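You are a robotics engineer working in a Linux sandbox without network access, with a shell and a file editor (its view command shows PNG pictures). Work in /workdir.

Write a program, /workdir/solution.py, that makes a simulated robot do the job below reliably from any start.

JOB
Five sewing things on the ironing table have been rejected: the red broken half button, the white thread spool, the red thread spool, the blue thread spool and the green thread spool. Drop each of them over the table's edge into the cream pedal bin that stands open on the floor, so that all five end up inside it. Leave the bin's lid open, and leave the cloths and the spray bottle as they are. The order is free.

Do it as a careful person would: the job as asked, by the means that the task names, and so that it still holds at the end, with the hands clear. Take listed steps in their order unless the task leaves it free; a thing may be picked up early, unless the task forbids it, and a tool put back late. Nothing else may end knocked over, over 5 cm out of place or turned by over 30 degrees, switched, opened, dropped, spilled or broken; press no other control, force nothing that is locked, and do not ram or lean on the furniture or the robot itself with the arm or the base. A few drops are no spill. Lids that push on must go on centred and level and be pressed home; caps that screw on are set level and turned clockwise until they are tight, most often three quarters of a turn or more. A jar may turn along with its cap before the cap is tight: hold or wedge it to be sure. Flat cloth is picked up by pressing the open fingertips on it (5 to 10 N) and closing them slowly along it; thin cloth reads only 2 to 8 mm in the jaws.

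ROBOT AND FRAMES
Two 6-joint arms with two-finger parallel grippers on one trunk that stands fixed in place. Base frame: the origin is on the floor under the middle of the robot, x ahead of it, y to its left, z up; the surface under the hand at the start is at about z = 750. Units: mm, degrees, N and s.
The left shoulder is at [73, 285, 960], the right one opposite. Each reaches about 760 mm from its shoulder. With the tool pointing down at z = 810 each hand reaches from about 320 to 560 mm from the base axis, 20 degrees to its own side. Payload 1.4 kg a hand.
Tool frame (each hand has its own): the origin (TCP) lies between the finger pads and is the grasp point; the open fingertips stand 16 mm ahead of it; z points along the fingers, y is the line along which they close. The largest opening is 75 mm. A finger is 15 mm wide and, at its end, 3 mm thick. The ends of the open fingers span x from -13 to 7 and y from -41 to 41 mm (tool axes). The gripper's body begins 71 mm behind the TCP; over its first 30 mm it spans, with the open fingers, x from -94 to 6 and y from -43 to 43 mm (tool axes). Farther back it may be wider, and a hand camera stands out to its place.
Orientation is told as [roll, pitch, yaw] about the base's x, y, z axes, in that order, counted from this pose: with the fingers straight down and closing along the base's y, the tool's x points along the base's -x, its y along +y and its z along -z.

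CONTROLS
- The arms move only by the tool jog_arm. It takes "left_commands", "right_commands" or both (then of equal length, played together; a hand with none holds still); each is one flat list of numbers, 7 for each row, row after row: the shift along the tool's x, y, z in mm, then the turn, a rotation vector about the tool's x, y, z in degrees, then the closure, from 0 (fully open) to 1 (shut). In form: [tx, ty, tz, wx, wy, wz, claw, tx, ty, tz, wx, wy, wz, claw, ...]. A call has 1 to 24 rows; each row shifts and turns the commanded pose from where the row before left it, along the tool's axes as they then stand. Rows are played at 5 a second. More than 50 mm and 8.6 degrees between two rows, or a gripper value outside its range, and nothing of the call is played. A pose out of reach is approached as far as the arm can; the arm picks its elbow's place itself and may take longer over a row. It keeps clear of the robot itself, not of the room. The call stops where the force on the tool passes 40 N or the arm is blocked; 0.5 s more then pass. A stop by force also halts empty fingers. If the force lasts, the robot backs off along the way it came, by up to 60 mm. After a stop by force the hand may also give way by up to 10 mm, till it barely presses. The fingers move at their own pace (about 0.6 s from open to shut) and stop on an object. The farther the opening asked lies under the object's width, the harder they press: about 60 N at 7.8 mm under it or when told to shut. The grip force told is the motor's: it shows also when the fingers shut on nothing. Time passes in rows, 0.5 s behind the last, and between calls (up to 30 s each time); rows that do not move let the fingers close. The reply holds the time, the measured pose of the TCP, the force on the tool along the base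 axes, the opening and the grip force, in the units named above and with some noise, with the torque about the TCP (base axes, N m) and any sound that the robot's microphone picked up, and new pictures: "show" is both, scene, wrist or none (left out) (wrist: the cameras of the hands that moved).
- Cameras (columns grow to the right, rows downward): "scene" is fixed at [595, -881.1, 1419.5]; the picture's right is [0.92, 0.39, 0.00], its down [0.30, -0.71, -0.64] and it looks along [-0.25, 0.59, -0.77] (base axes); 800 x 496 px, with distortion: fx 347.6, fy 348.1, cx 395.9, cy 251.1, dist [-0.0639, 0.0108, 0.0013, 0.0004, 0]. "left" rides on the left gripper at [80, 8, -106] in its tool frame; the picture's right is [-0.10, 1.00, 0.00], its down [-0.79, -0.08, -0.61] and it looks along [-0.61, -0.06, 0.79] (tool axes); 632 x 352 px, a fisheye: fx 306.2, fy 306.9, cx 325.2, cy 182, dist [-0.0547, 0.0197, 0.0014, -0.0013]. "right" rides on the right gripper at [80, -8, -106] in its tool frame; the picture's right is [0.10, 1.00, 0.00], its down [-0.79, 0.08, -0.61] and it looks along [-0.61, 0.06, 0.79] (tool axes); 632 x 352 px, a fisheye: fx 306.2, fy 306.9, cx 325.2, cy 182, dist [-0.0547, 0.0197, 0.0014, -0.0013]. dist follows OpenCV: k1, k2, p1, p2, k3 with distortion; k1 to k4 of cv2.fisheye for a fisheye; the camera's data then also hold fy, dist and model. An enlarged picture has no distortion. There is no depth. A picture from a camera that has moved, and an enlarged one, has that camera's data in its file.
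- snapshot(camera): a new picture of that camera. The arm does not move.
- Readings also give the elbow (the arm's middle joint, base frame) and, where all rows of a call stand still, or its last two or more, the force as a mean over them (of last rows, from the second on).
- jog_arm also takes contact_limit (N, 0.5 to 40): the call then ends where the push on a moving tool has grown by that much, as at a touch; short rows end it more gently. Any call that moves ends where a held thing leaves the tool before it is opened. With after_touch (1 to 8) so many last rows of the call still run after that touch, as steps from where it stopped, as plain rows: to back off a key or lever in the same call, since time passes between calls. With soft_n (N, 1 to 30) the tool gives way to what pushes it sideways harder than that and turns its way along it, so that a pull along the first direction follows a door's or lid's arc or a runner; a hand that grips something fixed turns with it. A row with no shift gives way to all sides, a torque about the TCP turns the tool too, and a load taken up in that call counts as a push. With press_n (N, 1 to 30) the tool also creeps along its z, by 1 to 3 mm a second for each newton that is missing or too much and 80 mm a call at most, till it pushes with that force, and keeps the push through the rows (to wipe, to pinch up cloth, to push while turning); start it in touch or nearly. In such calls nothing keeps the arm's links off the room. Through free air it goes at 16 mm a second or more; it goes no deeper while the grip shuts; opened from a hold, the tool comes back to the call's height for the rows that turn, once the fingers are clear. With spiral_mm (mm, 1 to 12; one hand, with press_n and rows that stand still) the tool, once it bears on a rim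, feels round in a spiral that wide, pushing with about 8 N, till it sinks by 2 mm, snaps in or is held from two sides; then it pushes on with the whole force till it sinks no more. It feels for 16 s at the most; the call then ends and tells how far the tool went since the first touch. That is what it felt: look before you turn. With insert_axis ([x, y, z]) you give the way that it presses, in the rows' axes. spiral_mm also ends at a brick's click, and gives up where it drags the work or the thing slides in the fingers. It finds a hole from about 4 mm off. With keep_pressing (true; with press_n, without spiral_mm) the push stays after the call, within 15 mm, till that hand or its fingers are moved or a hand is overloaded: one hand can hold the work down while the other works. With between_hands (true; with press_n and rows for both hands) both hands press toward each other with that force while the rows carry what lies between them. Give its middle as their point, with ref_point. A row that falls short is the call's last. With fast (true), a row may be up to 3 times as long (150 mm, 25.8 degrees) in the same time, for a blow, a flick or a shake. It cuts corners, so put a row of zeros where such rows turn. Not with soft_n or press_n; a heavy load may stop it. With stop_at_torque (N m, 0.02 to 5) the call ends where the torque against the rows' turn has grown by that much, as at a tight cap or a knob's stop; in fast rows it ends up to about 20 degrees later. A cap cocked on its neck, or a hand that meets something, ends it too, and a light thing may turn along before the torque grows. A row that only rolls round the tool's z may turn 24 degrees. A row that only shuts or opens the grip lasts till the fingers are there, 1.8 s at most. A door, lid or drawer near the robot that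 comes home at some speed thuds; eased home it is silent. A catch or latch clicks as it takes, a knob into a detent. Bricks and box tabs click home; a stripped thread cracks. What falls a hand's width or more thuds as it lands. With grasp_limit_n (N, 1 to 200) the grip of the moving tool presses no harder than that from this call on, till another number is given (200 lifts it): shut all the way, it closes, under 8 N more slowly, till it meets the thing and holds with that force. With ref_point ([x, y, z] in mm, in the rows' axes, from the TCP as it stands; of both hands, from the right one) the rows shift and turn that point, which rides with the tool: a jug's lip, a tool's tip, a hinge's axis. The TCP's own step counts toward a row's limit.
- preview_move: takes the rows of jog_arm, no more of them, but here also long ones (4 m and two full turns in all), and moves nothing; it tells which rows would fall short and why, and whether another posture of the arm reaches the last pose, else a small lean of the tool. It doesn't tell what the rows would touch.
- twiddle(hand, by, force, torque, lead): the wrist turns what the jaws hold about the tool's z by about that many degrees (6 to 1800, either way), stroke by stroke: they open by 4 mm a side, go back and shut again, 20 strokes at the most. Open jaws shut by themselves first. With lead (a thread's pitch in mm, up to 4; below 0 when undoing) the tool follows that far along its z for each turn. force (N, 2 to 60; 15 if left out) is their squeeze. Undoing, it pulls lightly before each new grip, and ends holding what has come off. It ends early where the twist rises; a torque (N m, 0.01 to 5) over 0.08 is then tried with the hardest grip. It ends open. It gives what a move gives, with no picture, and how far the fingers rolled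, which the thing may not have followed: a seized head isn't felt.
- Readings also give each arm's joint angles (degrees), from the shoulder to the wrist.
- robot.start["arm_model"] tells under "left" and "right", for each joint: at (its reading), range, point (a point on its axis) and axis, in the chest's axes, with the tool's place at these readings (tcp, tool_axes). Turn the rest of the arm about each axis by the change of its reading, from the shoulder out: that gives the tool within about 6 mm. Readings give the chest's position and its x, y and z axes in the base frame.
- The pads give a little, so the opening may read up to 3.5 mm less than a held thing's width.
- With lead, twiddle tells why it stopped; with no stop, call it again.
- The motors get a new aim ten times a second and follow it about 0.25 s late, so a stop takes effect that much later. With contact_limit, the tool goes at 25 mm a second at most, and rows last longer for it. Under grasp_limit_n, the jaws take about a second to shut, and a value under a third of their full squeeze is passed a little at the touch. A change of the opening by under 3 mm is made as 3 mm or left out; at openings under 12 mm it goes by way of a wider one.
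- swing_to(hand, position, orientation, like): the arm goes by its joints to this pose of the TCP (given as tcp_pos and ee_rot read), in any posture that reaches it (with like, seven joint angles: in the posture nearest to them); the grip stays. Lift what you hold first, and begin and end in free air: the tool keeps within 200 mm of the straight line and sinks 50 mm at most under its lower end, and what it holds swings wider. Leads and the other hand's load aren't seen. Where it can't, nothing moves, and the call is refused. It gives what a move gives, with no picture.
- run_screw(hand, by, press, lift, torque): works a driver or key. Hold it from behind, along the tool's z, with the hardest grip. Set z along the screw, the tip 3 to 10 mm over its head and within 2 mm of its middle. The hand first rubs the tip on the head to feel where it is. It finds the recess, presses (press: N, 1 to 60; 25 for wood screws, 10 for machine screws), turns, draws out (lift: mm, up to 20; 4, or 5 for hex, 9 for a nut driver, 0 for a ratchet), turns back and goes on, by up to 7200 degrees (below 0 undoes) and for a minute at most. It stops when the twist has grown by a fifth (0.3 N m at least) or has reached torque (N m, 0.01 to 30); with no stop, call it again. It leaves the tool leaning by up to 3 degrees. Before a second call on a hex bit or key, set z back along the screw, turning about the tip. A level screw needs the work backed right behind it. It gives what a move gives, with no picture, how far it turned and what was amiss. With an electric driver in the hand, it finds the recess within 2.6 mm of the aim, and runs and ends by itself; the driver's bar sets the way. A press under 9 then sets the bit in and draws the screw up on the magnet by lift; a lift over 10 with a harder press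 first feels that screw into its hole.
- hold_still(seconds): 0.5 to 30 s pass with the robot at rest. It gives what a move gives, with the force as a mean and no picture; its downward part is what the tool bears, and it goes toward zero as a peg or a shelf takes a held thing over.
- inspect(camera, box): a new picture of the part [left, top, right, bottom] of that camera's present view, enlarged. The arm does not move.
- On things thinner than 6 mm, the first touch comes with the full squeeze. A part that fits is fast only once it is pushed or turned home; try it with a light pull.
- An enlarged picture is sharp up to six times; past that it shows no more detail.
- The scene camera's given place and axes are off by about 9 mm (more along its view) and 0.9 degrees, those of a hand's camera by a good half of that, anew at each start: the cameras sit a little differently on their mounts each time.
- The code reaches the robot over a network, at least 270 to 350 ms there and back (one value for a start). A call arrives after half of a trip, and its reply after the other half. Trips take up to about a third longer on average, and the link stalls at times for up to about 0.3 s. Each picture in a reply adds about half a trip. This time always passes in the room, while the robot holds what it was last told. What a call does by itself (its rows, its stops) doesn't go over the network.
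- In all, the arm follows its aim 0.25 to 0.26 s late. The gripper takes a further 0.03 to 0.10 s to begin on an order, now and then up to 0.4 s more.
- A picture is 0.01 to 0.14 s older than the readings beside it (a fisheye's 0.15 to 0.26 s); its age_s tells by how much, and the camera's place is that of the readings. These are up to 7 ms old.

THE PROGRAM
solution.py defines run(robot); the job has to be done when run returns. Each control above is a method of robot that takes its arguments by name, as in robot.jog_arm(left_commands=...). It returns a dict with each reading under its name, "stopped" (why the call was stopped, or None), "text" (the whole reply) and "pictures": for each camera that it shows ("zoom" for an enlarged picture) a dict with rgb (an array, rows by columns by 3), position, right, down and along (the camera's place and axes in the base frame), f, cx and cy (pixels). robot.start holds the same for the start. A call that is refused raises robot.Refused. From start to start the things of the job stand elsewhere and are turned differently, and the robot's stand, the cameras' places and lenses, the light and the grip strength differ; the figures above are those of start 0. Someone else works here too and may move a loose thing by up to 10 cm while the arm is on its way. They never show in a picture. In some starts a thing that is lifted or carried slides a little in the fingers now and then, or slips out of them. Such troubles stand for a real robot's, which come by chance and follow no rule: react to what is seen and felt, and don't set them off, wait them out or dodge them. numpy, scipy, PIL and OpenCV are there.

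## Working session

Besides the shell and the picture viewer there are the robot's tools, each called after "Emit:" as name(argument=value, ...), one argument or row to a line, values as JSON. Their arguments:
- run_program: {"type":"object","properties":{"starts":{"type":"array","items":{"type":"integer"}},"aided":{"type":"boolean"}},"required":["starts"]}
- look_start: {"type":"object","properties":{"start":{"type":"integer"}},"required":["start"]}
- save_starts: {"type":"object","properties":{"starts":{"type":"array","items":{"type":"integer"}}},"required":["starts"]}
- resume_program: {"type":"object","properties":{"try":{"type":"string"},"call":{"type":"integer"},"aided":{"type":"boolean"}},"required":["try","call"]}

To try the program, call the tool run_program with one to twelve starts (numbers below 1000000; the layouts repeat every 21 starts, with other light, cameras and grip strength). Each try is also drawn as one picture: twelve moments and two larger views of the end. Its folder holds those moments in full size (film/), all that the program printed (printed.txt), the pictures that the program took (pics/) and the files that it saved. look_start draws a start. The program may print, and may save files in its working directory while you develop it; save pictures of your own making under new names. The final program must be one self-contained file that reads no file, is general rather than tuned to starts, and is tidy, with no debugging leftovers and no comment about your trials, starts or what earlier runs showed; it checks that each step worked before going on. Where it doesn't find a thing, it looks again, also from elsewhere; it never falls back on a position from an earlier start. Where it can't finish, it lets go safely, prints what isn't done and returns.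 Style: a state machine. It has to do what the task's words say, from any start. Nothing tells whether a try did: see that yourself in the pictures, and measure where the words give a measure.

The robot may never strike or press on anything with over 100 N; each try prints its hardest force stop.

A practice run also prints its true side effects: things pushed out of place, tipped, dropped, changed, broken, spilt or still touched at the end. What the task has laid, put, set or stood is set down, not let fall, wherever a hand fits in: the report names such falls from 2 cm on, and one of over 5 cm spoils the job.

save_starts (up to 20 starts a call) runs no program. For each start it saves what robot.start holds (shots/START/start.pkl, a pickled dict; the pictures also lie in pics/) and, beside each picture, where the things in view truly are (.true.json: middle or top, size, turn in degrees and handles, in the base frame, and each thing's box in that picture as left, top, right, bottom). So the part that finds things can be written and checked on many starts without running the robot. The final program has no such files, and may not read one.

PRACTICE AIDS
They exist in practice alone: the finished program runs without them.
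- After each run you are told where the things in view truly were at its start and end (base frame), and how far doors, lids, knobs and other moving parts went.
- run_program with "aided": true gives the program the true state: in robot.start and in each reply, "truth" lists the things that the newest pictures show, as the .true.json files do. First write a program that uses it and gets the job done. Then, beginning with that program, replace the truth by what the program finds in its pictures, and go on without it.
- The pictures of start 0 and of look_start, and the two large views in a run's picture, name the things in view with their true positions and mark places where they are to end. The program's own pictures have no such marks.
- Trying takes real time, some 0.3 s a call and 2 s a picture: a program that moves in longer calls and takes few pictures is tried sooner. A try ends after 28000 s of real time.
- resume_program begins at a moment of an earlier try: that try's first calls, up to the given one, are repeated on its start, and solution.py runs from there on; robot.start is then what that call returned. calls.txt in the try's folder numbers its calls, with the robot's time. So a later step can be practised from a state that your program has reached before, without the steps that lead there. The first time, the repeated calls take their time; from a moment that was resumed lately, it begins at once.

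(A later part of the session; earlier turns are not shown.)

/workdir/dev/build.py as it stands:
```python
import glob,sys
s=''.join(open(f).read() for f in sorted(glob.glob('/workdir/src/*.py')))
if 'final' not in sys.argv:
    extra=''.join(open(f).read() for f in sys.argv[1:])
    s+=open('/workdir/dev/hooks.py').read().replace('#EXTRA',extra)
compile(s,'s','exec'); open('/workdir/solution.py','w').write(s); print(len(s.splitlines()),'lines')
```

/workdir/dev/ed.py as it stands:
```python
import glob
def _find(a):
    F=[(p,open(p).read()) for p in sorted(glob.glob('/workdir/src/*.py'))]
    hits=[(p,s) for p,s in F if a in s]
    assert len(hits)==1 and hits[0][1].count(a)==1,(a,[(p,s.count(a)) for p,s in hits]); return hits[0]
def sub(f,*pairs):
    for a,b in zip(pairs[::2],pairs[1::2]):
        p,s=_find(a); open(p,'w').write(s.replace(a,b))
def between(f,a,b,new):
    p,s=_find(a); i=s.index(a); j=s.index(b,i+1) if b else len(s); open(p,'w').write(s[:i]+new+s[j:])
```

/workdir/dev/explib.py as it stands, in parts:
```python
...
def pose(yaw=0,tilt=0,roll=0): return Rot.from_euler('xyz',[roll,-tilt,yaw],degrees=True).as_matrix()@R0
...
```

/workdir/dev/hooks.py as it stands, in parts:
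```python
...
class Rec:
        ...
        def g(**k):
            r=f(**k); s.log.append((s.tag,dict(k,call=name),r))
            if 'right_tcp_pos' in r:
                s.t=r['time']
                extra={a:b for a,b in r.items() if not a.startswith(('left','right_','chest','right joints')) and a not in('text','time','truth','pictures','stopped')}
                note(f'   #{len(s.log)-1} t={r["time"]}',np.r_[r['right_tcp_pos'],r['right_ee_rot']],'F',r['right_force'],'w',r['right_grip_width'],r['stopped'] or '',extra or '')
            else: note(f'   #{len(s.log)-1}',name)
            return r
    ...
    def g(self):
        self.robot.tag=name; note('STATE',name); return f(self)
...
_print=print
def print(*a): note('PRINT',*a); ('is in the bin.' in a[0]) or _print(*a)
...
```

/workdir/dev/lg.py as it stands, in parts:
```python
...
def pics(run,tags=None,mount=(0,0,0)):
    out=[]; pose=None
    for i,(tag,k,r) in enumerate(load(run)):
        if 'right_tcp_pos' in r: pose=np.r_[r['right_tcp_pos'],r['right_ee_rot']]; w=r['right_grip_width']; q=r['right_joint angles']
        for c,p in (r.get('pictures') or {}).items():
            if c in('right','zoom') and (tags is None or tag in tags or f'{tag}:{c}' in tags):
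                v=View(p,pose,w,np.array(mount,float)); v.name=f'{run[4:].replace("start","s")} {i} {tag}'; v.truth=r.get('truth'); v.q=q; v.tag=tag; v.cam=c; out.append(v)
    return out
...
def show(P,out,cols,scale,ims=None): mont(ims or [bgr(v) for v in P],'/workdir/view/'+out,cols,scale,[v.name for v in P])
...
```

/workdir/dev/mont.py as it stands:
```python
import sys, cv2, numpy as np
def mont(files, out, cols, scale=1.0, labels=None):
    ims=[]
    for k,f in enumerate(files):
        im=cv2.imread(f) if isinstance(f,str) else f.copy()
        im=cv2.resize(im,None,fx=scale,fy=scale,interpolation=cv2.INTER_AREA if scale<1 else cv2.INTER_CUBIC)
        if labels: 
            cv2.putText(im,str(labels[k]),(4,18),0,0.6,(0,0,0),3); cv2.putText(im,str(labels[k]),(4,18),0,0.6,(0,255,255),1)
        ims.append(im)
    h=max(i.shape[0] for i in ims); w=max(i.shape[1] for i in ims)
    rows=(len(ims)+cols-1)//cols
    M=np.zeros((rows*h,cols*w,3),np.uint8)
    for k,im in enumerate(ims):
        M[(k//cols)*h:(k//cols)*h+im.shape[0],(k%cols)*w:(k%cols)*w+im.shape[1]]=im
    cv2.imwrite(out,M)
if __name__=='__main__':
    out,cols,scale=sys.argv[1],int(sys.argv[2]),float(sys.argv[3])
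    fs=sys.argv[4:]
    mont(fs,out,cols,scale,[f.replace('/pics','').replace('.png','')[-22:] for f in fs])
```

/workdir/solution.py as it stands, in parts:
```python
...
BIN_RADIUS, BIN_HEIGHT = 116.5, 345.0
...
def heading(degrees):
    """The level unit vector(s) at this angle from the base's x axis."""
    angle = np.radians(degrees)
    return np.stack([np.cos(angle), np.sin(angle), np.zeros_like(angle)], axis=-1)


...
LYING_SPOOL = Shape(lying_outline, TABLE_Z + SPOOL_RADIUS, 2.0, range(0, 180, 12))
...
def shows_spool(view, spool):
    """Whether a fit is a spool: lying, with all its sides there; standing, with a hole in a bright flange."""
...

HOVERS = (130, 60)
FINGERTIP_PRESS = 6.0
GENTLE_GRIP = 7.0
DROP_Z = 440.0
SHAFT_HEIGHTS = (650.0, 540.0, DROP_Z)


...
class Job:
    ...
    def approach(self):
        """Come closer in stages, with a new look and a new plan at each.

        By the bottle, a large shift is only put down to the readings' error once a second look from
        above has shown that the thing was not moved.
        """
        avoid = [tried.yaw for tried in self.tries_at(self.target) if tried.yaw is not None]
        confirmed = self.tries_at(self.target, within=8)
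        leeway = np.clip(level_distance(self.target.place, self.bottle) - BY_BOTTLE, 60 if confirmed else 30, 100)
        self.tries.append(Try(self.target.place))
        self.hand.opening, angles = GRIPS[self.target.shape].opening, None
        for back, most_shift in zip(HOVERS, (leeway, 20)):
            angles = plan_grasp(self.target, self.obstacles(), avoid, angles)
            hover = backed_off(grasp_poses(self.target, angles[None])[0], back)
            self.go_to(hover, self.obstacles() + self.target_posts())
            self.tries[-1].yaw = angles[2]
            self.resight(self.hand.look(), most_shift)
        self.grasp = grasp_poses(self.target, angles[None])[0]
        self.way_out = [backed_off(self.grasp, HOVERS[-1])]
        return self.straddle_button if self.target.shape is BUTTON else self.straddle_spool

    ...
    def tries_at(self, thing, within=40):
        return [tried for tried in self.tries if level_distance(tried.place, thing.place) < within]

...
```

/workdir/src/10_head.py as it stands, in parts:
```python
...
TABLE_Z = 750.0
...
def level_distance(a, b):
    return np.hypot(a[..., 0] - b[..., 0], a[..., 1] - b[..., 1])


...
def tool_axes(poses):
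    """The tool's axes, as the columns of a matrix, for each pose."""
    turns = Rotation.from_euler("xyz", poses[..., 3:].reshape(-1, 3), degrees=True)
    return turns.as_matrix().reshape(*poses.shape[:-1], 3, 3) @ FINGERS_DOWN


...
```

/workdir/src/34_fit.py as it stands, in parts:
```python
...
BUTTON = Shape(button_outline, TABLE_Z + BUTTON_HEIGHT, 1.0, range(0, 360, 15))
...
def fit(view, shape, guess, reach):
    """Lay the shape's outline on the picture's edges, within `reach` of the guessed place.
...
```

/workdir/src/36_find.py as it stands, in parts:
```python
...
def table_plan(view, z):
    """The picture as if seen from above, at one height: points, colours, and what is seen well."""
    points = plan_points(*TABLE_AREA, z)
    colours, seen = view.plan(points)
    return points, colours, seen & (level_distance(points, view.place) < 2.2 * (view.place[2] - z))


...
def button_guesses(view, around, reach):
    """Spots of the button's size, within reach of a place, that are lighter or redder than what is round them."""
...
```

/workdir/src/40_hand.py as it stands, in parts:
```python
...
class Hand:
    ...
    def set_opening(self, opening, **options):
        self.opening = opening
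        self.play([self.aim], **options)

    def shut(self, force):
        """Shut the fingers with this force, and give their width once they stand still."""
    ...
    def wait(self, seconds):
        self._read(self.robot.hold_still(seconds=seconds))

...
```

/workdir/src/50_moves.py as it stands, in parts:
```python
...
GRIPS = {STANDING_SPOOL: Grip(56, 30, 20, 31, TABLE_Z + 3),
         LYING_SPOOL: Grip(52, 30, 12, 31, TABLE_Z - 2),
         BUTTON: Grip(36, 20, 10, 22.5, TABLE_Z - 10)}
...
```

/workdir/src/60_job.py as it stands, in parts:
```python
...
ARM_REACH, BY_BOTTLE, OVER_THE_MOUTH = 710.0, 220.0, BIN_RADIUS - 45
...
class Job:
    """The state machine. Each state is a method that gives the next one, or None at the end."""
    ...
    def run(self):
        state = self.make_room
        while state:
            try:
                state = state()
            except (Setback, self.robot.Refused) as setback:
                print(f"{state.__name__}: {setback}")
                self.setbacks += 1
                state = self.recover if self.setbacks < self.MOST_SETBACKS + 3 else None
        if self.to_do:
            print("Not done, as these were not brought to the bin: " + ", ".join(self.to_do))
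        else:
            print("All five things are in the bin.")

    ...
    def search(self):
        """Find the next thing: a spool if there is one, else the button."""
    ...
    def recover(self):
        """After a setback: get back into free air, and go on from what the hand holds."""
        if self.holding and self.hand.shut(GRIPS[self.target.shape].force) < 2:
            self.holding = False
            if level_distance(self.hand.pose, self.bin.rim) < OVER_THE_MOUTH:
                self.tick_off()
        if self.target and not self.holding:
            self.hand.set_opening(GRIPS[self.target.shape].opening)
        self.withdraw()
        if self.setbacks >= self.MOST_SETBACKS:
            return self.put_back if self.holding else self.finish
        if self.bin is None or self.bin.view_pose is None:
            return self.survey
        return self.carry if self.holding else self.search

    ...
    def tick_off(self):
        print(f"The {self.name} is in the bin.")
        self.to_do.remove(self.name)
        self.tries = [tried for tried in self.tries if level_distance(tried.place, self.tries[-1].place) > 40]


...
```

Emit:
run_program(
  starts=[82,63,64],
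  aided=true,
)

```text
start 82: the program ran to its end; ended at 466 s after 220 calls; force stops 0; side effects: none; picture: runs/016_start82/film.png
truly, at the start (base frame, mm): thread spool middle [465.0, 18.0, 771.0], turned -124.0 degrees; pedal bin middle [583.0, -255.0, 172.0], turned -103.0 degrees; thread spool middle [386.0, 163.0, 771.0], turned 162.0 degrees; thread spool middle [285.0, 150.0, 771.0], turned 115.0 degrees; thread spool middle [383.0, 6.0, 771.0], turned -130.0 degrees; broken half button middle [378.0, 190.0, 752.0], turned 168.0 degrees; water spray bottle middle [565.0, -115.0, 862.0], turned 180.0 degrees; water spray bottle trigger middle [596.0, -115.0, 930.0], turned to -0.0 degrees (shut 0.0, open 20.0); yellow duster middle [564.0, 0.0, 753.0], its own corners [[496.0, 74.0, 753.0], [492.0, -63.0, 754.0], [629.0, -72.0, 753.0], [633.0, 66.0, 755.0]], 100% lying open; blue tray cloth middle [706.0, -14.0, 752.0], its own corners [[638.0, 81.0, 751.0], [639.0, 68.0, 752.0], [644.0, 73.0, 753.0], [651.0, 74.0, 753.0]], 26% lying open; handkerchief middle [626.0, 224.0, 751.0], its own corners [[501.0, 355.0, 751.0], [492.0, 117.0, 752.0], [735.0, 104.0, 752.0], [744.0, 342.0, 751.0]], 100% lying open
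truly, at the end (base frame, mm): thread spool middle [588.0, -237.0, 38.0], turned 111.0 degrees; pedal bin middle [583.0, -255.0, 172.0], turned -103.0 degrees; thread spool middle [637.0, -241.0, 38.0], turned 92.0 degrees; thread spool middle [551.0, -342.0, 38.0], turned -141.0 degrees; thread spool middle [552.0, -196.0, 38.0], turned -74.0 degrees; broken half button middle [544.0, -252.0, 26.0], turned -92.0 degrees
truly, parts that move: water spray bottle trigger turns from 0 (shut) to 20 (open) degrees: -0 at the start, -0 to -0 on the way, -0 at the end; pedal bin lid turns from 0 (shut) to 94 (open) degrees: 94 at the start, 94 to 94 on the way, 94 at the end; pedal turns from 0 (shut) to 6 (open) degrees: -0 at the start, -0 to -0 on the way, -0 at the end
put at [417.7 272.4 792. ] [ 10.6 -46.9  40.1]
put at [409.7 259.7 753. ] [ -0.  -41.5  58.1]
All five things are in the bin.
t 465.6 calls 221

start 63: the program ran to its end; ended at 885 s after 433 calls; force stops 0; side effects: none; picture: runs/016_start63/film.png
truly, at the start (base frame, mm): thread spool middle [414.0, -182.0, 771.0], turned 175.0 degrees; pedal bin middle [293.0, -581.0, 172.0], turned 116.0 degrees; thread spool middle [518.0, 2.0, 771.0], turned -89.0 degrees; thread spool middle [430.0, -14.0, 771.0], turned -165.0 degrees; thread spool middle [291.0, -81.0, 771.0], turned 99.0 degrees; broken half button middle [440.0, -132.0, 752.0], turned -34.0 degrees; water spray bottle trigger middle [411.0, -432.0, 930.0], turned to -0.0 degrees (shut 0.0, open 20.0); water spray bottle middle [389.0, -410.0, 862.0], turned 135.0 degrees; yellow duster middle [470.0, -328.0, 753.0], its own corners [[473.0, -227.0, 753.0], [374.0, -322.0, 754.0], [465.0, -425.0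, 753.0], [565.0, -330.0, 755.0]], 100% lying open; blue tray cloth middle [560.0, -438.0, 752.0], its own corners [[579.0, -324.0, 751.0], [571.0, -332.0, 752.0], [578.0, -333.0, 753.0], [583.0, -337.0, 753.0]], 26% lying open; handkerchief middle [672.0, -213.0, 751.0], its own corners [[676.0, -33.0, 751.0], [502.0, -194.0, 752.0], [664.0, -375.0, 752.0], [838.0, -214.0, 751.0]], 100% lying open
truly, at the end (base frame, mm): thread spool middle [304.0, -678.0, 38.0], turned -83.0 degrees; pedal bin middle [293.0, -581.0, 172.0], turned 116.0 degrees; thread spool middle [292.0, -631.0, 38.0], turned -171.0 degrees; thread spool middle [328.0, -592.0, 38.0], turned 95.0 degrees; thread spool middle [352.0, -655.0, 45.0], turned 115.0 degrees; broken half button middle [617.0, 88.0, 752.0], turned -72.0 degrees; water spray bottle trigger middle [411.0, -432.0, 930.0], turned to -0.0 degrees (shut 0.0, open 20.0); water spray bottle middle [389.0, -410.0, 862.0], turned 135.0 degrees; yellow duster middle [470.0, -328.0, 753.0], its own corners [[473.0, -227.0, 753.0], [374.0, -322.0, 754.0], [465.0, -425.0, 753.0], [565.0, -330.0, 755.0]], 100% lying open; blue tray cloth middle [560.0, -438.0, 752.0], its own corners [[579.0, -324.0, 751.0], [571.0, -332.0, 752.0], [578.0, -333.0, 753.0], [583.0, -337.0, 753.0]], 26% lying open
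truly, parts that move: water spray bottle trigger turns from 0 (shut) to 20 (open) degrees: -0 at the start, -0 to -0 on the way, -0 at the end; pedal bin lid turns from 0 (shut) to 94 (open) degrees: 94 at the start, 94 to 94 on the way, 94 at the end; pedal turns from 0 (shut) to 6 (open) degrees: -0 at the start, -0 to -0 on the way, -0 at the end
put at [606.1  96.8 792. ] [ -4.8 -47.8  44.2]
put at [594.   87.9 753. ] [ -0.  -41.5  36.1]
approach: the thing is not where it was seen
approach: the thing is not where it was seen
approach: the thing is not where it was seen
approach: the thing is not where it was seen
approach: the thing is not where it was seen
approach: the thing is not where it was seen
approach: the thing is not where it was seen
Not done, as these were not brought to the bin: red half button
t 884.3 calls 434

start 64: the program ran to its end; ended at 961 s after 470 calls; force stops 0; side effects: none; picture: runs/016_start64/film.png
truly, at the start (base frame, mm): thread spool middle [381.0, -296.0, 771.0], turned 2.0 degrees; pedal bin middle [230.0, -646.0, 172.0], turned -128.0 degrees; thread spool middle [600.0, -47.0, 771.0], turned -7.0 degrees; thread spool middle [488.0, -113.0, 771.0], turned 53.0 degrees; thread spool middle [356.0, -96.0, 771.0], turned 70.0 degrees; broken half button middle [436.0, -160.0, 752.0], turned -48.0 degrees; water spray bottle trigger middle [446.0, -467.0, 930.0], turned to -0.0 degrees (shut 0.0, open 20.0); water spray bottle middle [424.0, -445.0, 862.0], turned 135.0 degrees; yellow duster middle [505.0, -363.0, 753.0], its own corners [[509.0, -263.0, 753.0], [409.0, -358.0, 754.0], [500.0, -460.0, 753.0], [600.0, -365.0, 755.0]], 100% lying open; blue tray cloth middle [596.0, -474.0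, 752.0], its own corners [[615.0, -359.0, 751.0], [606.0, -368.0, 752.0], [613.0, -368.0, 753.0], [619.0, -372.0, 753.0]], 26% lying open
truly, at the end (base frame, mm): thread spool middle [225.0, -712.0, 45.0], turned 160.0 degrees; pedal bin middle [230.0, -646.0, 172.0], turned -128.0 degrees; thread spool middle [287.0, -627.0, 38.0], turned 102.0 degrees; thread spool middle [299.0, -696.0, 38.0], turned 42.0 degrees; thread spool middle [154.0, -665.0, 38.0], turned 112.0 degrees; broken half button middle [628.0, 96.0, 752.0], turned -78.0 degrees; water spray bottle trigger middle [446.0, -467.0, 930.0], turned to -0.0 degrees (shut 0.0, open 20.0); water spray bottle middle [424.0, -445.0, 862.0], turned 135.0 degrees; yellow duster middle [505.0, -363.0, 753.0], its own corners [[509.0, -263.0, 753.0], [409.0, -358.0, 754.0], [500.0, -460.0, 753.0], [600.0, -365.0, 755.0]], 100% lying open
truly, parts that move: water spray bottle trigger turns from 0 (shut) to 20 (open) degrees: -0 at the start, -0 to -0 on the way, -0 at the end; pedal bin lid turns from 0 (shut) to 94 (open) degrees: 94 at the start, 94 to 94 on the way, 94 at the end; pedal turns from 0 (shut) to 6 (open) degrees: -0 at the start, -0 to -0 on the way, -0 at the end
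put at [606.1  96.8 792. ] [ -0.1 -48.   36. ]
approach: the thing is not where it was seen
approach: the thing is not where it was seen
put at [594.   87.9 753. ] [ -0.  -41.5  36.1]
approach: the thing is not where it was seen
approach: the thing is not where it was seen
approach: the thing is not where it was seen
approach: the thing is not where it was seen
approach: the thing is not where it was seen
Not done, as these were not brought to the bin: red half button
t 960.5 calls 471
```

```bash
cd /workdir; grep -B11 'PRINT approach' runs/016_start63/log.txt | grep -v 'snapshot\|inspect$\|find_spools' | cut -c1-150 | head -30; echo; grep -B11 'PRINT approach' runs/016_start64/log.txt | grep -v 'snapshot\|inspect$' | cut -c1-170 | head -38; cd dev; cat > z10.py <<'E'
from lg import *
P=[]
for run in('016_start63','016_start64'):
    T=open(f'/workdir/runs/{run}/log.txt').read().split('PRINT approach')[:-1]
    import re
    idx=[int(re.findall(r'#(\d+) snapshot',t)[-1]) for t in T]
    V={int(v.name.split()[1]):v for v in pics(run)}
    P+=[V[i] for i in (idx[:2]+idx[-1:] if '63' in run else idx[:1]+idx[2:4])]
show(P,'far.png',3,0.68)
E
python z10.py
```

```text
  > button_guesses [[642.  105.  753. ] [558.   -4.5 753. ] [670.5  36.  753. ] [565.5 138.  753. ]]
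  > fit button_outline [642. 105. 753.] -> b[627.8  97.  764.4] t196 s0.80
  > plan_grasp [  0.9 -49.6  20.6]
   #201 t=466.9 [577.1  75.  821.9   1.2 -49.9  20.1] F [-5.7, -5.1, 1.0] w 35.7  
  > button_guesses [[619.5  70.5 753. ]]
  > fit button_outline [619.5  70.5 753. ] -> b[616.4  78.  761.3] t-5 s0.08
PRINT approach: the thing is not where it was seen
--
  > button_guesses [[642.  105.  753. ] [558.   -4.5 753. ] [669.   36.  753. ] [640.5 169.5 753. ]]
  > fit button_outline [642. 105. 753.] -> b[627.8  96.5 764.3] t196 s0.80
  > plan_grasp [  0.8 -49.6  20.7]
   #211 t=488.4 [576.7  73.4 820.9   1.3 -49.6  20. ] F [-10.5, -9.1, 0.2] w 35.7  
  > button_guesses [[619.5  72.  753. ]]
  > fit button_outline [619.5  72.  753. ] -> b[616.3  82.  758.5] t372 s0.09
PRINT approach: the thing is not where it was seen
--
  > button_guesses [[640.5 103.5 753. ] [553.5  -9.  753. ] [667.5  34.5 753. ] [634.5  -4.5 753. ]]
  > fit button_outline [640.5 103.5 753. ] -> b[627.9  96.  764.2] t196 s0.81
  > plan_grasp [  0.8 -49.6  20.5]
   #221 t=509.5 [576.4  73.1 820.2   0.8 -49.6  20.2] F [-6.5, -6.1, 1.1] w 36.0  
  > button_guesses [[618.  69. 753.]]
  > fit button_outline [618.  69. 753.] -> b[606.2  68.  749.7] t85 s0.05
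PRINT approach: the thing is not where it was seen
--
  > button_guesses [[640.5 105.  753. ] [556.5  -4.5 753. ] [637.5 168.  753. ] [669.   36.  753. ]]
  > fit button_outline [640.5 105.  753. ] -> b[628.5  96.8 763.5] t196 s0.80
  > plan_grasp [  0.7 -49.6  21.7]
   #231 t=531.1 [577.8  73.9 819.9   0.8 -49.6  21.8] F [-8.5, -6.3, 1.6] w 36.0  
  > button_guesses [[618.   70.5 753. ]]
  > fit button_outline [618.   70.5 753. ] -> b[608.6  75.4 763.9] t1 s0.08

  > find_spools []
   #101 t=243.6 [ 283.  -349.7  911.1    1.1  -12.9  -33.5] F [-1.5, -2.1, 0.5] w 74.7  
  > find_spools ['l[ 531.8 -581.4  748.3] t56 s0.44']
STATE approach
  > plan_grasp [   5.5   18.8 -134.9]
   #103 t=253.6 [ 492.8 -604.5  899.9    6.2   18.6 -134.8] F [-9.0, 8.1, -1.9] w 51.8  
  > fit lying_outline [ 531.8 -581.4  764. ] -> l[ 537.5 -576.8  779.7] t46 s0.42
  > find_spools ['l[ 350.  -342.3  748.2] t42 s0.52']
PRINT approach: the thing is not where it was seen
--
STATE approach
  > plan_grasp [  0.  -41.9  36.3]
   #130 t=329.1 [510.3  34.3 877.2  -0.2 -42.   36.8] F [-2.3, -0.4, 0.1] w 52.4  
  > fit lying_outline [582.5  84.9 764. ] -> l[588.3  76.6 774.4] t39 s0.54
  > find_spools ['s[603.  -41.3 793.3] t-0 s0.65', 'l[588.3  76.6 774.4] t39 s0.54']
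  > plan_grasp [ -0.2 -41.8  37.7]
   #132 t=334.0 [556.6  52.8 837.5  -0.4 -42.9  37.4] F [-6.8, -5.2, 0.9] w 52.4  
  > fit lying_outline [588.3  76.6 774.4] -> l[588.4  68.4 756.7] t131 s0.14
  > find_spools ['s[603.1 -42.9 793.1] t-0 s0.60']
PRINT approach: the thing is not where it was seen
--
  > find_spools []
  > button_guesses [[549.  144.  753. ] [555.  114.  753. ] [562.5  70.5 753. ] [532.5 127.5 753. ]]
  > fit button_outline [549. 144. 753.] -> b[532.4 136.  759.3] t30 s0.18
  > fit button_outline [555. 114. 753.] -> b[560.  119.8 747.7] t82 s0.06
  > fit button_outline [562.5  70.5 753. ] -> b[561.4  74.2 758. ] t128 s0.05
  > fit button_outline [532.5 127.5 753. ] -> b[531.9 135.6 759.7] t29 s0.19
PRINT approach: the thing is not where it was seen
--
  > find_spools []
  > button_guesses [[550.5 144.  753. ] [525.   73.5 753. ] [543.   48.  753. ] [541.5  96.  753. ]]
  > fit button_outline [550.5 144.  753. ] -> b[537.3 140.9 757.3] t33 s0.16
  > fit button_outline [525.   73.5 753. ] -> b[527.5  67.9 757.6] t321 s0.05
  > fit button_outline [543.  48. 753.] -> b[541.9  47.  752.6] t0 s0.07
  > fit button_outline [541.5  96.  753. ] -> b[537.3 100.8 756.2] t150 s0.06
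PRINT approach: the thing is not where it was seen
--
  > find_spools []
```

View /workdir/view/far.png

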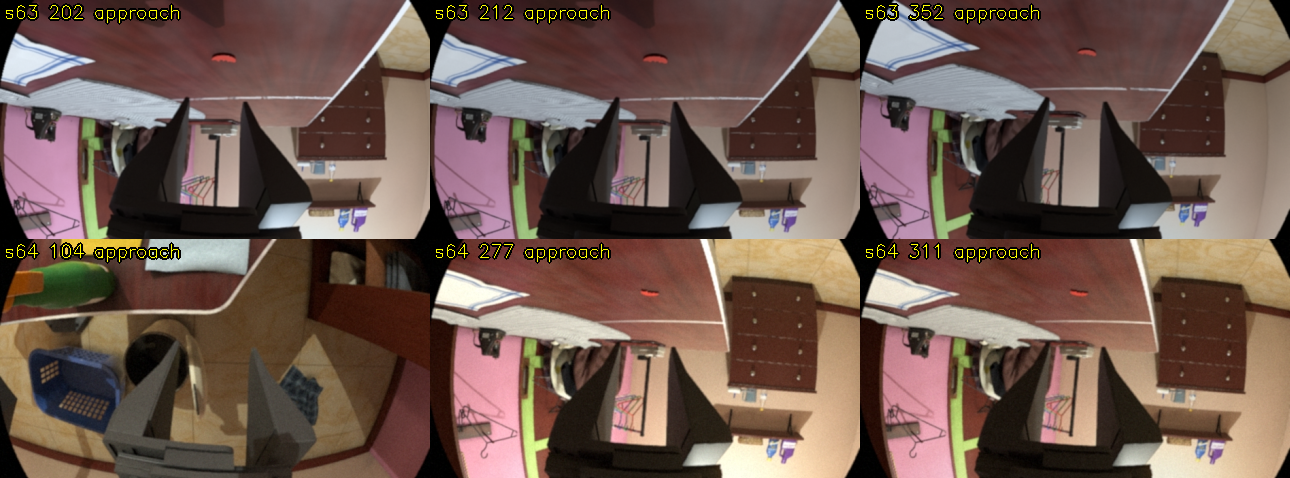

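```bash
cd /workdir/dev; cat > edit.py <<'E'
from ed import *
sub('','< 2.2 * (view.place[2] - z))','< 70 + 2 * (view.place[2] - z))')
E
python edit.py; cat > z11.py <<'E'
from lg import *
import re
for run in('016_start63','016_start64'):
    T=open(f'/workdir/runs/{run}/log.txt').read()
    mount=[float(x) for x in re.search(r'find_mount \[(.*)\]',T).group(1).split()]
    T=T.split('PRINT approach')[:-1]
    idx=[int(re.findall(r'#(\d+) snapshot',t)[-1]) for t in T]
    V={int(v.name.split()[1]):v for v in pics(run,mount=mount)}
    for i in idx[2:]:
        v=V[i]; tgt=v.pose[:3]+(130 if v.pose[2]>840 else 60)*tool_axes(v.pose)[:,2]+15*tool_axes(v.pose)[:,2]
        G=button_guesses(v,tgt,60); 
        print(v.name,v.pose,tgt,[(g[:2].round().tolist(),(s:=fit(v,BUTTON,g,6)).place.round().tolist(),round(float(s.score),2)) for g in G[:2]])
E
python z11.py
```

```text
s63 222 approach [576.4  73.1 820.2   0.8 -49.6  20.2] [629.6  93.8 771.6] [([644.0, 110.0], [644.0, 108.0, 754.0], 0.49), ([627.0, 76.0], [627.0, 82.0, 744.0], 0.17)]
s63 232 approach [577.8  73.9 819.9   0.8 -49.6  21.8] [630.4  96.1 771.3] [([644.0, 110.0], [641.0, 108.0, 755.0], 0.48), ([621.0, 74.0], [624.0, 82.0, 746.0], 0.14)]
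s63 242 approach [578.9  75.6 823.3   0.8 -50.5  21.7] [632.3  98.  775.6] [([644.0, 108.0], [643.0, 108.0, 754.0], 0.48), ([627.0, 78.0], [611.0, 78.0, 764.0], 0.18)]
s63 321 approach [526.   60.9 857.2   0.7 -50.9  21.4] [630.1 103.6 765.8] [([650.0, 104.0], [638.0, 99.0, 760.0], 0.48), ([630.0, 70.0], [621.0, 76.0, 764.0], 0.16)]
s63 352 approach [536.4  40.8 850.9   0.  -49.8  26.4] [635.6  90.  757.3] [([644.0, 110.0], [645.0, 108.0, 754.0], 0.47), ([675.0, 45.0], [680.0, 49.0, 749.0], 0.19)]
s64 277 approach [524.3  63.1 845.8   1.3 -52.6  18.8] [632.3 103.3 757.8] [([594.0, 99.0], [595.0, 100.0, 755.0], 0.14), ([616.0, 136.0], [618.0, 133.0, 746.0], 0.13)]
s64 311 approach [523.4  64.2 846.2   0.9 -52.5  19.4] [631.1 104.6 757.9] [([588.0, 93.0], [594.0, 92.0, 770.0], 0.4), ([616.0, 140.0], [615.0, 138.0, 749.0], 0.14)]
s64 321 approach [532.   54.  845.3   1.3 -52.4  18.7] [639.7  93.9 756.9] [([636.0, 104.0], [630.0, 107.0, 758.0], 0.49), ([591.0, 98.0], [597.0, 106.0, 753.0], 0.1)]
s64 355 approach [522.6  64.9 845.1   1.2 -52.1  18.5] [630.1 104.1 756. ] [([603.0, 106.0], [600.0, 96.0, 765.0], 0.38), ([580.0, 87.0], [584.0, 82.0, 755.0], 0.11)]
s64 389 approach [520.7  63.1 846.2   1.2 -51.9  18.1] [628.2 101.4 756.7] [([600.0, 104.0], [606.0, 97.0, 763.0], 0.4), ([614.0, 75.0], [625.0, 73.0, 759.0], 0.22)]
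```

```bash
cd /workdir/dev; cat > edit.py <<'E'
from ed import *
sub('','''        """After a setback: get back into free air, and go on from what the hand holds."""
        if self.holding and self.hand.shut(GRIPS[self.target.shape].force) < 2:
            self.holding = False
            if level_distance(self.hand.pose, self.bin.rim) < OVER_THE_MOUTH:
                self.tick_off()
''','''        """After a setback: get back into free air, and go on from what the hand holds.

        A thing that slipped out is looked for on the table, unless it can only have fallen into the bin.
        """
        if self.holding and self.hand.shut(GRIPS[self.target.shape].force) < 2:
            self.holding = False
            if self.hand.pose[2] < TABLE_Z and level_distance(self.hand.pose, self.bin.rim) < OVER_THE_MOUTH:
                self.tick_off()
''',
'"Not done, as these were not brought to the bin: "','"Not done. These are not known to be in the bin: "')
E
python edit.py; cat > ex_slip.py <<'E'
_check=Job.check_hold
def check_hold(self):
    seen=self.__dict__.setdefault('slipped',[])
    key=(self.robot.tag,self.target.shape is BUTTON)
    if key not in seen and key in(('grip',False),('lower',False),('grip',True)):
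        seen.append(key); self.hand.set_opening(45); self.hand.set_opening(0); self.hand.wait(1); _print('let slip',key,self.hand.pose[:3])
    return _check(self)
Job.check_hold=check_hold
E
python build.py ex_slip.py
```

```text
1359 lines
```

Emit:
run_program(
  starts=[65,70,77],
  aided=true,
)

```text
start 65: the program ran to its end; ended at 432 s after 194 calls; force stops 0; side effects: none; picture: runs/017_start65/film.png
truly, at the start (base frame, mm): thread spool middle [325.0, -269.0, 771.0], turned 156.0 degrees; pedal bin middle [281.0, -623.0, 172.0], turned -98.0 degrees; thread spool middle [390.0, -308.0, 771.0], turned 68.0 degrees; thread spool middle [399.0, -61.0, 771.0], turned 57.0 degrees; thread spool middle [267.0, -330.0, 771.0], turned 100.0 degrees; broken half button middle [395.0, -165.0, 752.0], turned -47.0 degrees; water spray bottle middle [424.0, -445.0, 862.0], turned 135.0 degrees; water spray bottle trigger middle [446.0, -467.0, 930.0], turned to -0.0 degrees (shut 0.0, open 20.0); yellow duster middle [505.0, -363.0, 753.0], its own corners [[509.0, -263.0, 753.0], [409.0, -357.0, 754.0], [501.0, -460.0, 753.0], [600.0, -365.0, 755.0]], 100% lying open; blue tray cloth middle [596.0, -473.0, 752.0], its own corners [[615.0, -359.0, 751.0], [606.0, -368.0, 752.0], [613.0, -368.0, 753.0], [619.0, -372.0, 753.0]], 26% lying open
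truly, at the end (base frame, mm): thread spool middle [245.0, -611.0, 38.0], turned -168.0 degrees; pedal bin middle [281.0, -623.0, 172.0], turned -98.0 degrees; thread spool middle [232.0, -666.0, 38.0], turned -49.0 degrees; thread spool middle [281.0, -647.0, 38.0], turned 7.0 degrees; thread spool middle [217.0, -636.0, 45.0], turned -43.0 degrees; broken half button middle [261.0, -639.0, 31.0], turned -6.0 degrees; water spray bottle trigger middle [446.0, -467.0, 930.0], turned to -0.0 degrees (shut 0.0, open 20.0); water spray bottle middle [424.0, -445.0, 862.0], turned 135.0 degrees; yellow duster middle [505.0, -363.0, 753.0], its own corners [[509.0, -263.0, 753.0], [409.0, -357.0, 754.0], [501.0, -460.0, 753.0], [600.0, -365.0, 755.0]], 100% lying open
truly, parts that move: water spray bottle trigger turns from 0 (shut) to 20 (open) degrees: -0 at the start, -0 to -0 on the way, -0 at the end; pedal bin lid turns from 0 (shut) to 94 (open) degrees: 94 at the start, 94 to 94 on the way, 94 at the end; pedal turns from 0 (shut) to 6 (open) degrees: -0 at the start, -0 to -0 on the way, -0 at the end
let slip ('grip', False) [393.7 -58.6 838.4]
grip: the blue thread spool has slipped out
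let slip ('lower', False) [ 268.3 -640.8  446.6]
lower: the blue thread spool has slipped out
let slip ('grip', True) [ 390.8 -163.2  821.9]
grip: the red half button has slipped out
All five things are in the bin.
t 431.5 calls 195

start 70: the program ran to its end; ended at 473 s after 219 calls; force stops 0; side effects: none; picture: runs/017_start70/film.png
truly, at the start (base frame, mm): thread spool middle [318.0, -337.0, 771.0], turned 63.0 degrees; pedal bin middle [277.0, -669.0, 172.0], turned 58.0 degrees; thread spool middle [341.0, -262.0, 771.0], turned 74.0 degrees; thread spool middle [306.0, -156.0, 771.0], turned -75.0 degrees; thread spool middle [327.0, -391.0, 771.0], turned -133.0 degrees; broken half button middle [329.0, -94.0, 752.0], turned 45.0 degrees; water spray bottle trigger middle [411.0, -502.0, 930.0], turned to -0.0 degrees (shut 0.0, open 20.0); water spray bottle middle [389.0, -481.0, 862.0], turned 135.0 degrees; yellow duster middle [470.0, -399.0, 753.0], its own corners [[474.0, -298.0, 753.0], [374.0, -393.0, 754.0], [465.0, -496.0, 753.0], [565.0, -400.0, 755.0]], 100% lying open; blue tray cloth middle [560.0, -509.0, 752.0], its own corners [[579.0, -394.0, 751.0], [571.0, -403.0, 752.0], [578.0, -403.0, 753.0], [583.0, -407.0, 753.0]], 26% lying open
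truly, at the end (base frame, mm): thread spool middle [305.0, -730.0, 38.0], turned -162.0 degrees; pedal bin middle [277.0, -669.0, 172.0], turned 58.0 degrees; thread spool middle [354.0, -668.0, 45.0], turned 41.0 degrees; thread spool middle [314.0, -651.0, 38.0], turned -34.0 degrees; thread spool middle [334.0, -594.0, 38.0], turned -45.0 degrees; broken half button middle [275.0, -655.0, 26.0], turned -66.0 degrees; water spray bottle trigger middle [411.0, -502.0, 930.0], turned to -0.0 degrees (shut 0.0, open 20.0); water spray bottle middle [389.0, -481.0, 862.0], turned 135.0 degrees; yellow duster middle [470.0, -399.0, 753.0], its own corners [[474.0, -298.0, 753.0], [374.0, -393.0, 754.0], [465.0, -496.0, 753.0], [565.0, -400.0, 755.0]], 100% lying open; blue tray cloth middle [560.0, -509.0, 752.0], its own corners [[579.0, -394.0, 751.0], [571.0, -403.0, 752.0], [578.0, -403.0, 753.0], [583.0, -407.0, 753.0]], 26% lying open
truly, parts that move: water spray bottle trigger turns from 0 (shut) to 20 (open) degrees: -0 at the start, -0 to -0 on the way, -0 at the end; pedal bin lid turns from 0 (shut) to 94 (open) degrees: 94 at the start, 94 to 94 on the way, 94 at the end; pedal turns from 0 (shut) to 6 (open) degrees: -0 at the start, -0 to -0 on the way, -0 at the end
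let slip ('grip', False) [ 302.9 -159.3  838.3]
grip: the blue thread spool has slipped out
let slip ('lower', False) [ 280.3 -658.8  443. ]
lower: the red thread spool has slipped out
let slip ('grip', True) [330.  -99.2 820.1]
grip: the red half button has slipped out
All five things are in the bin.
t 472.5 calls 220

start 77: the program ran to its end; ended at 473 s after 203 calls; force stops 0; side effects: none; picture: runs/017_start77/film.png
truly, at the start (base frame, mm): thread spool middle [339.0, -389.0, 771.0], turned 145.0 degrees; pedal bin middle [312.0, -588.0, 172.0], turned 31.0 degrees; thread spool middle [448.0, -149.0, 771.0], turned -128.0 degrees; thread spool middle [331.0, -274.0, 771.0], turned -142.0 degrees; thread spool middle [241.0, -274.0, 771.0], turned 168.0 degrees; broken half button middle [361.0, -224.0, 752.0], turned -68.0 degrees; water spray bottle middle [389.0, -481.0, 862.0], turned 135.0 degrees; water spray bottle trigger middle [411.0, -503.0, 930.0], turned to -0.0 degrees (shut 0.0, open 20.0); yellow duster middle [470.0, -399.0, 753.0], its own corners [[473.0, -298.0, 753.0], [374.0, -393.0, 754.0], [465.0, -496.0, 753.0], [565.0, -401.0, 755.0]], 100% lying open; blue tray cloth middle [560.0, -509.0, 752.0], its own corners [[579.0, -394.0, 751.0], [571.0, -403.0, 752.0], [578.0, -403.0, 753.0], [583.0, -407.0, 753.0]], 26% lying open; handkerchief middle [672.0, -284.0, 751.0], its own corners [[676.0, -103.0, 751.0], [502.0, -265.0, 752.0], [664.0, -446.0, 752.0], [838.0, -285.0, 751.0]], 100% lying open
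truly, at the end (base frame, mm): thread spool middle [287.0, -617.0, 38.0], turned 85.0 degrees; pedal bin middle [312.0, -588.0, 172.0], turned 31.0 degrees; thread spool middle [402.0, -574.0, 38.0], turned 125.0 degrees; thread spool middle [384.0, -617.0, 38.0], turned -92.0 degrees; thread spool middle [251.0, -633.0, 38.0], turned 8.0 degrees; broken half button middle [316.0, -623.0, 26.0], turned -100.0 degrees; water spray bottle trigger middle [411.0, -503.0, 930.0], turned to -0.0 degrees (shut 0.0, open 20.0); water spray bottle middle [389.0, -481.0, 862.0], turned 135.0 degrees; yellow duster middle [470.0, -399.0, 753.0], its own corners [[473.0, -298.0, 753.0], [374.0, -393.0, 754.0], [465.0, -496.0, 753.0], [565.0, -401.0, 755.0]], 100% lying open; blue tray cloth middle [560.0, -509.0, 752.0], its own corners [[579.0, -394.0, 751.0], [571.0, -403.0, 752.0], [578.0, -403.0, 753.0], [583.0, -407.0, 753.0]], 26% lying open
truly, parts that move: water spray bottle trigger turns from 0 (shut) to 20 (open) degrees: -0 at the start, -0 to -0 on the way, -0 at the end; pedal bin lid turns from 0 (shut) to 94 (open) degrees: 94 at the start, 94 to 94 on the way, 94 at the end; pedal turns from 0 (shut) to 6 (open) degrees: -0 at the start, -0 to -0 on the way, -0 at the end
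let slip ('grip', False) [ 442.8 -146.   836.9]
grip: the red thread spool has slipped out
let slip ('lower', False) [ 295.9 -634.2  442.3]
lower: the red thread spool has slipped out
let slip ('grip', True) [ 355.1 -219.7  822.9]
grip: the red half button has slipped out
All five things are in the bin.
t 473.2 calls 204
```

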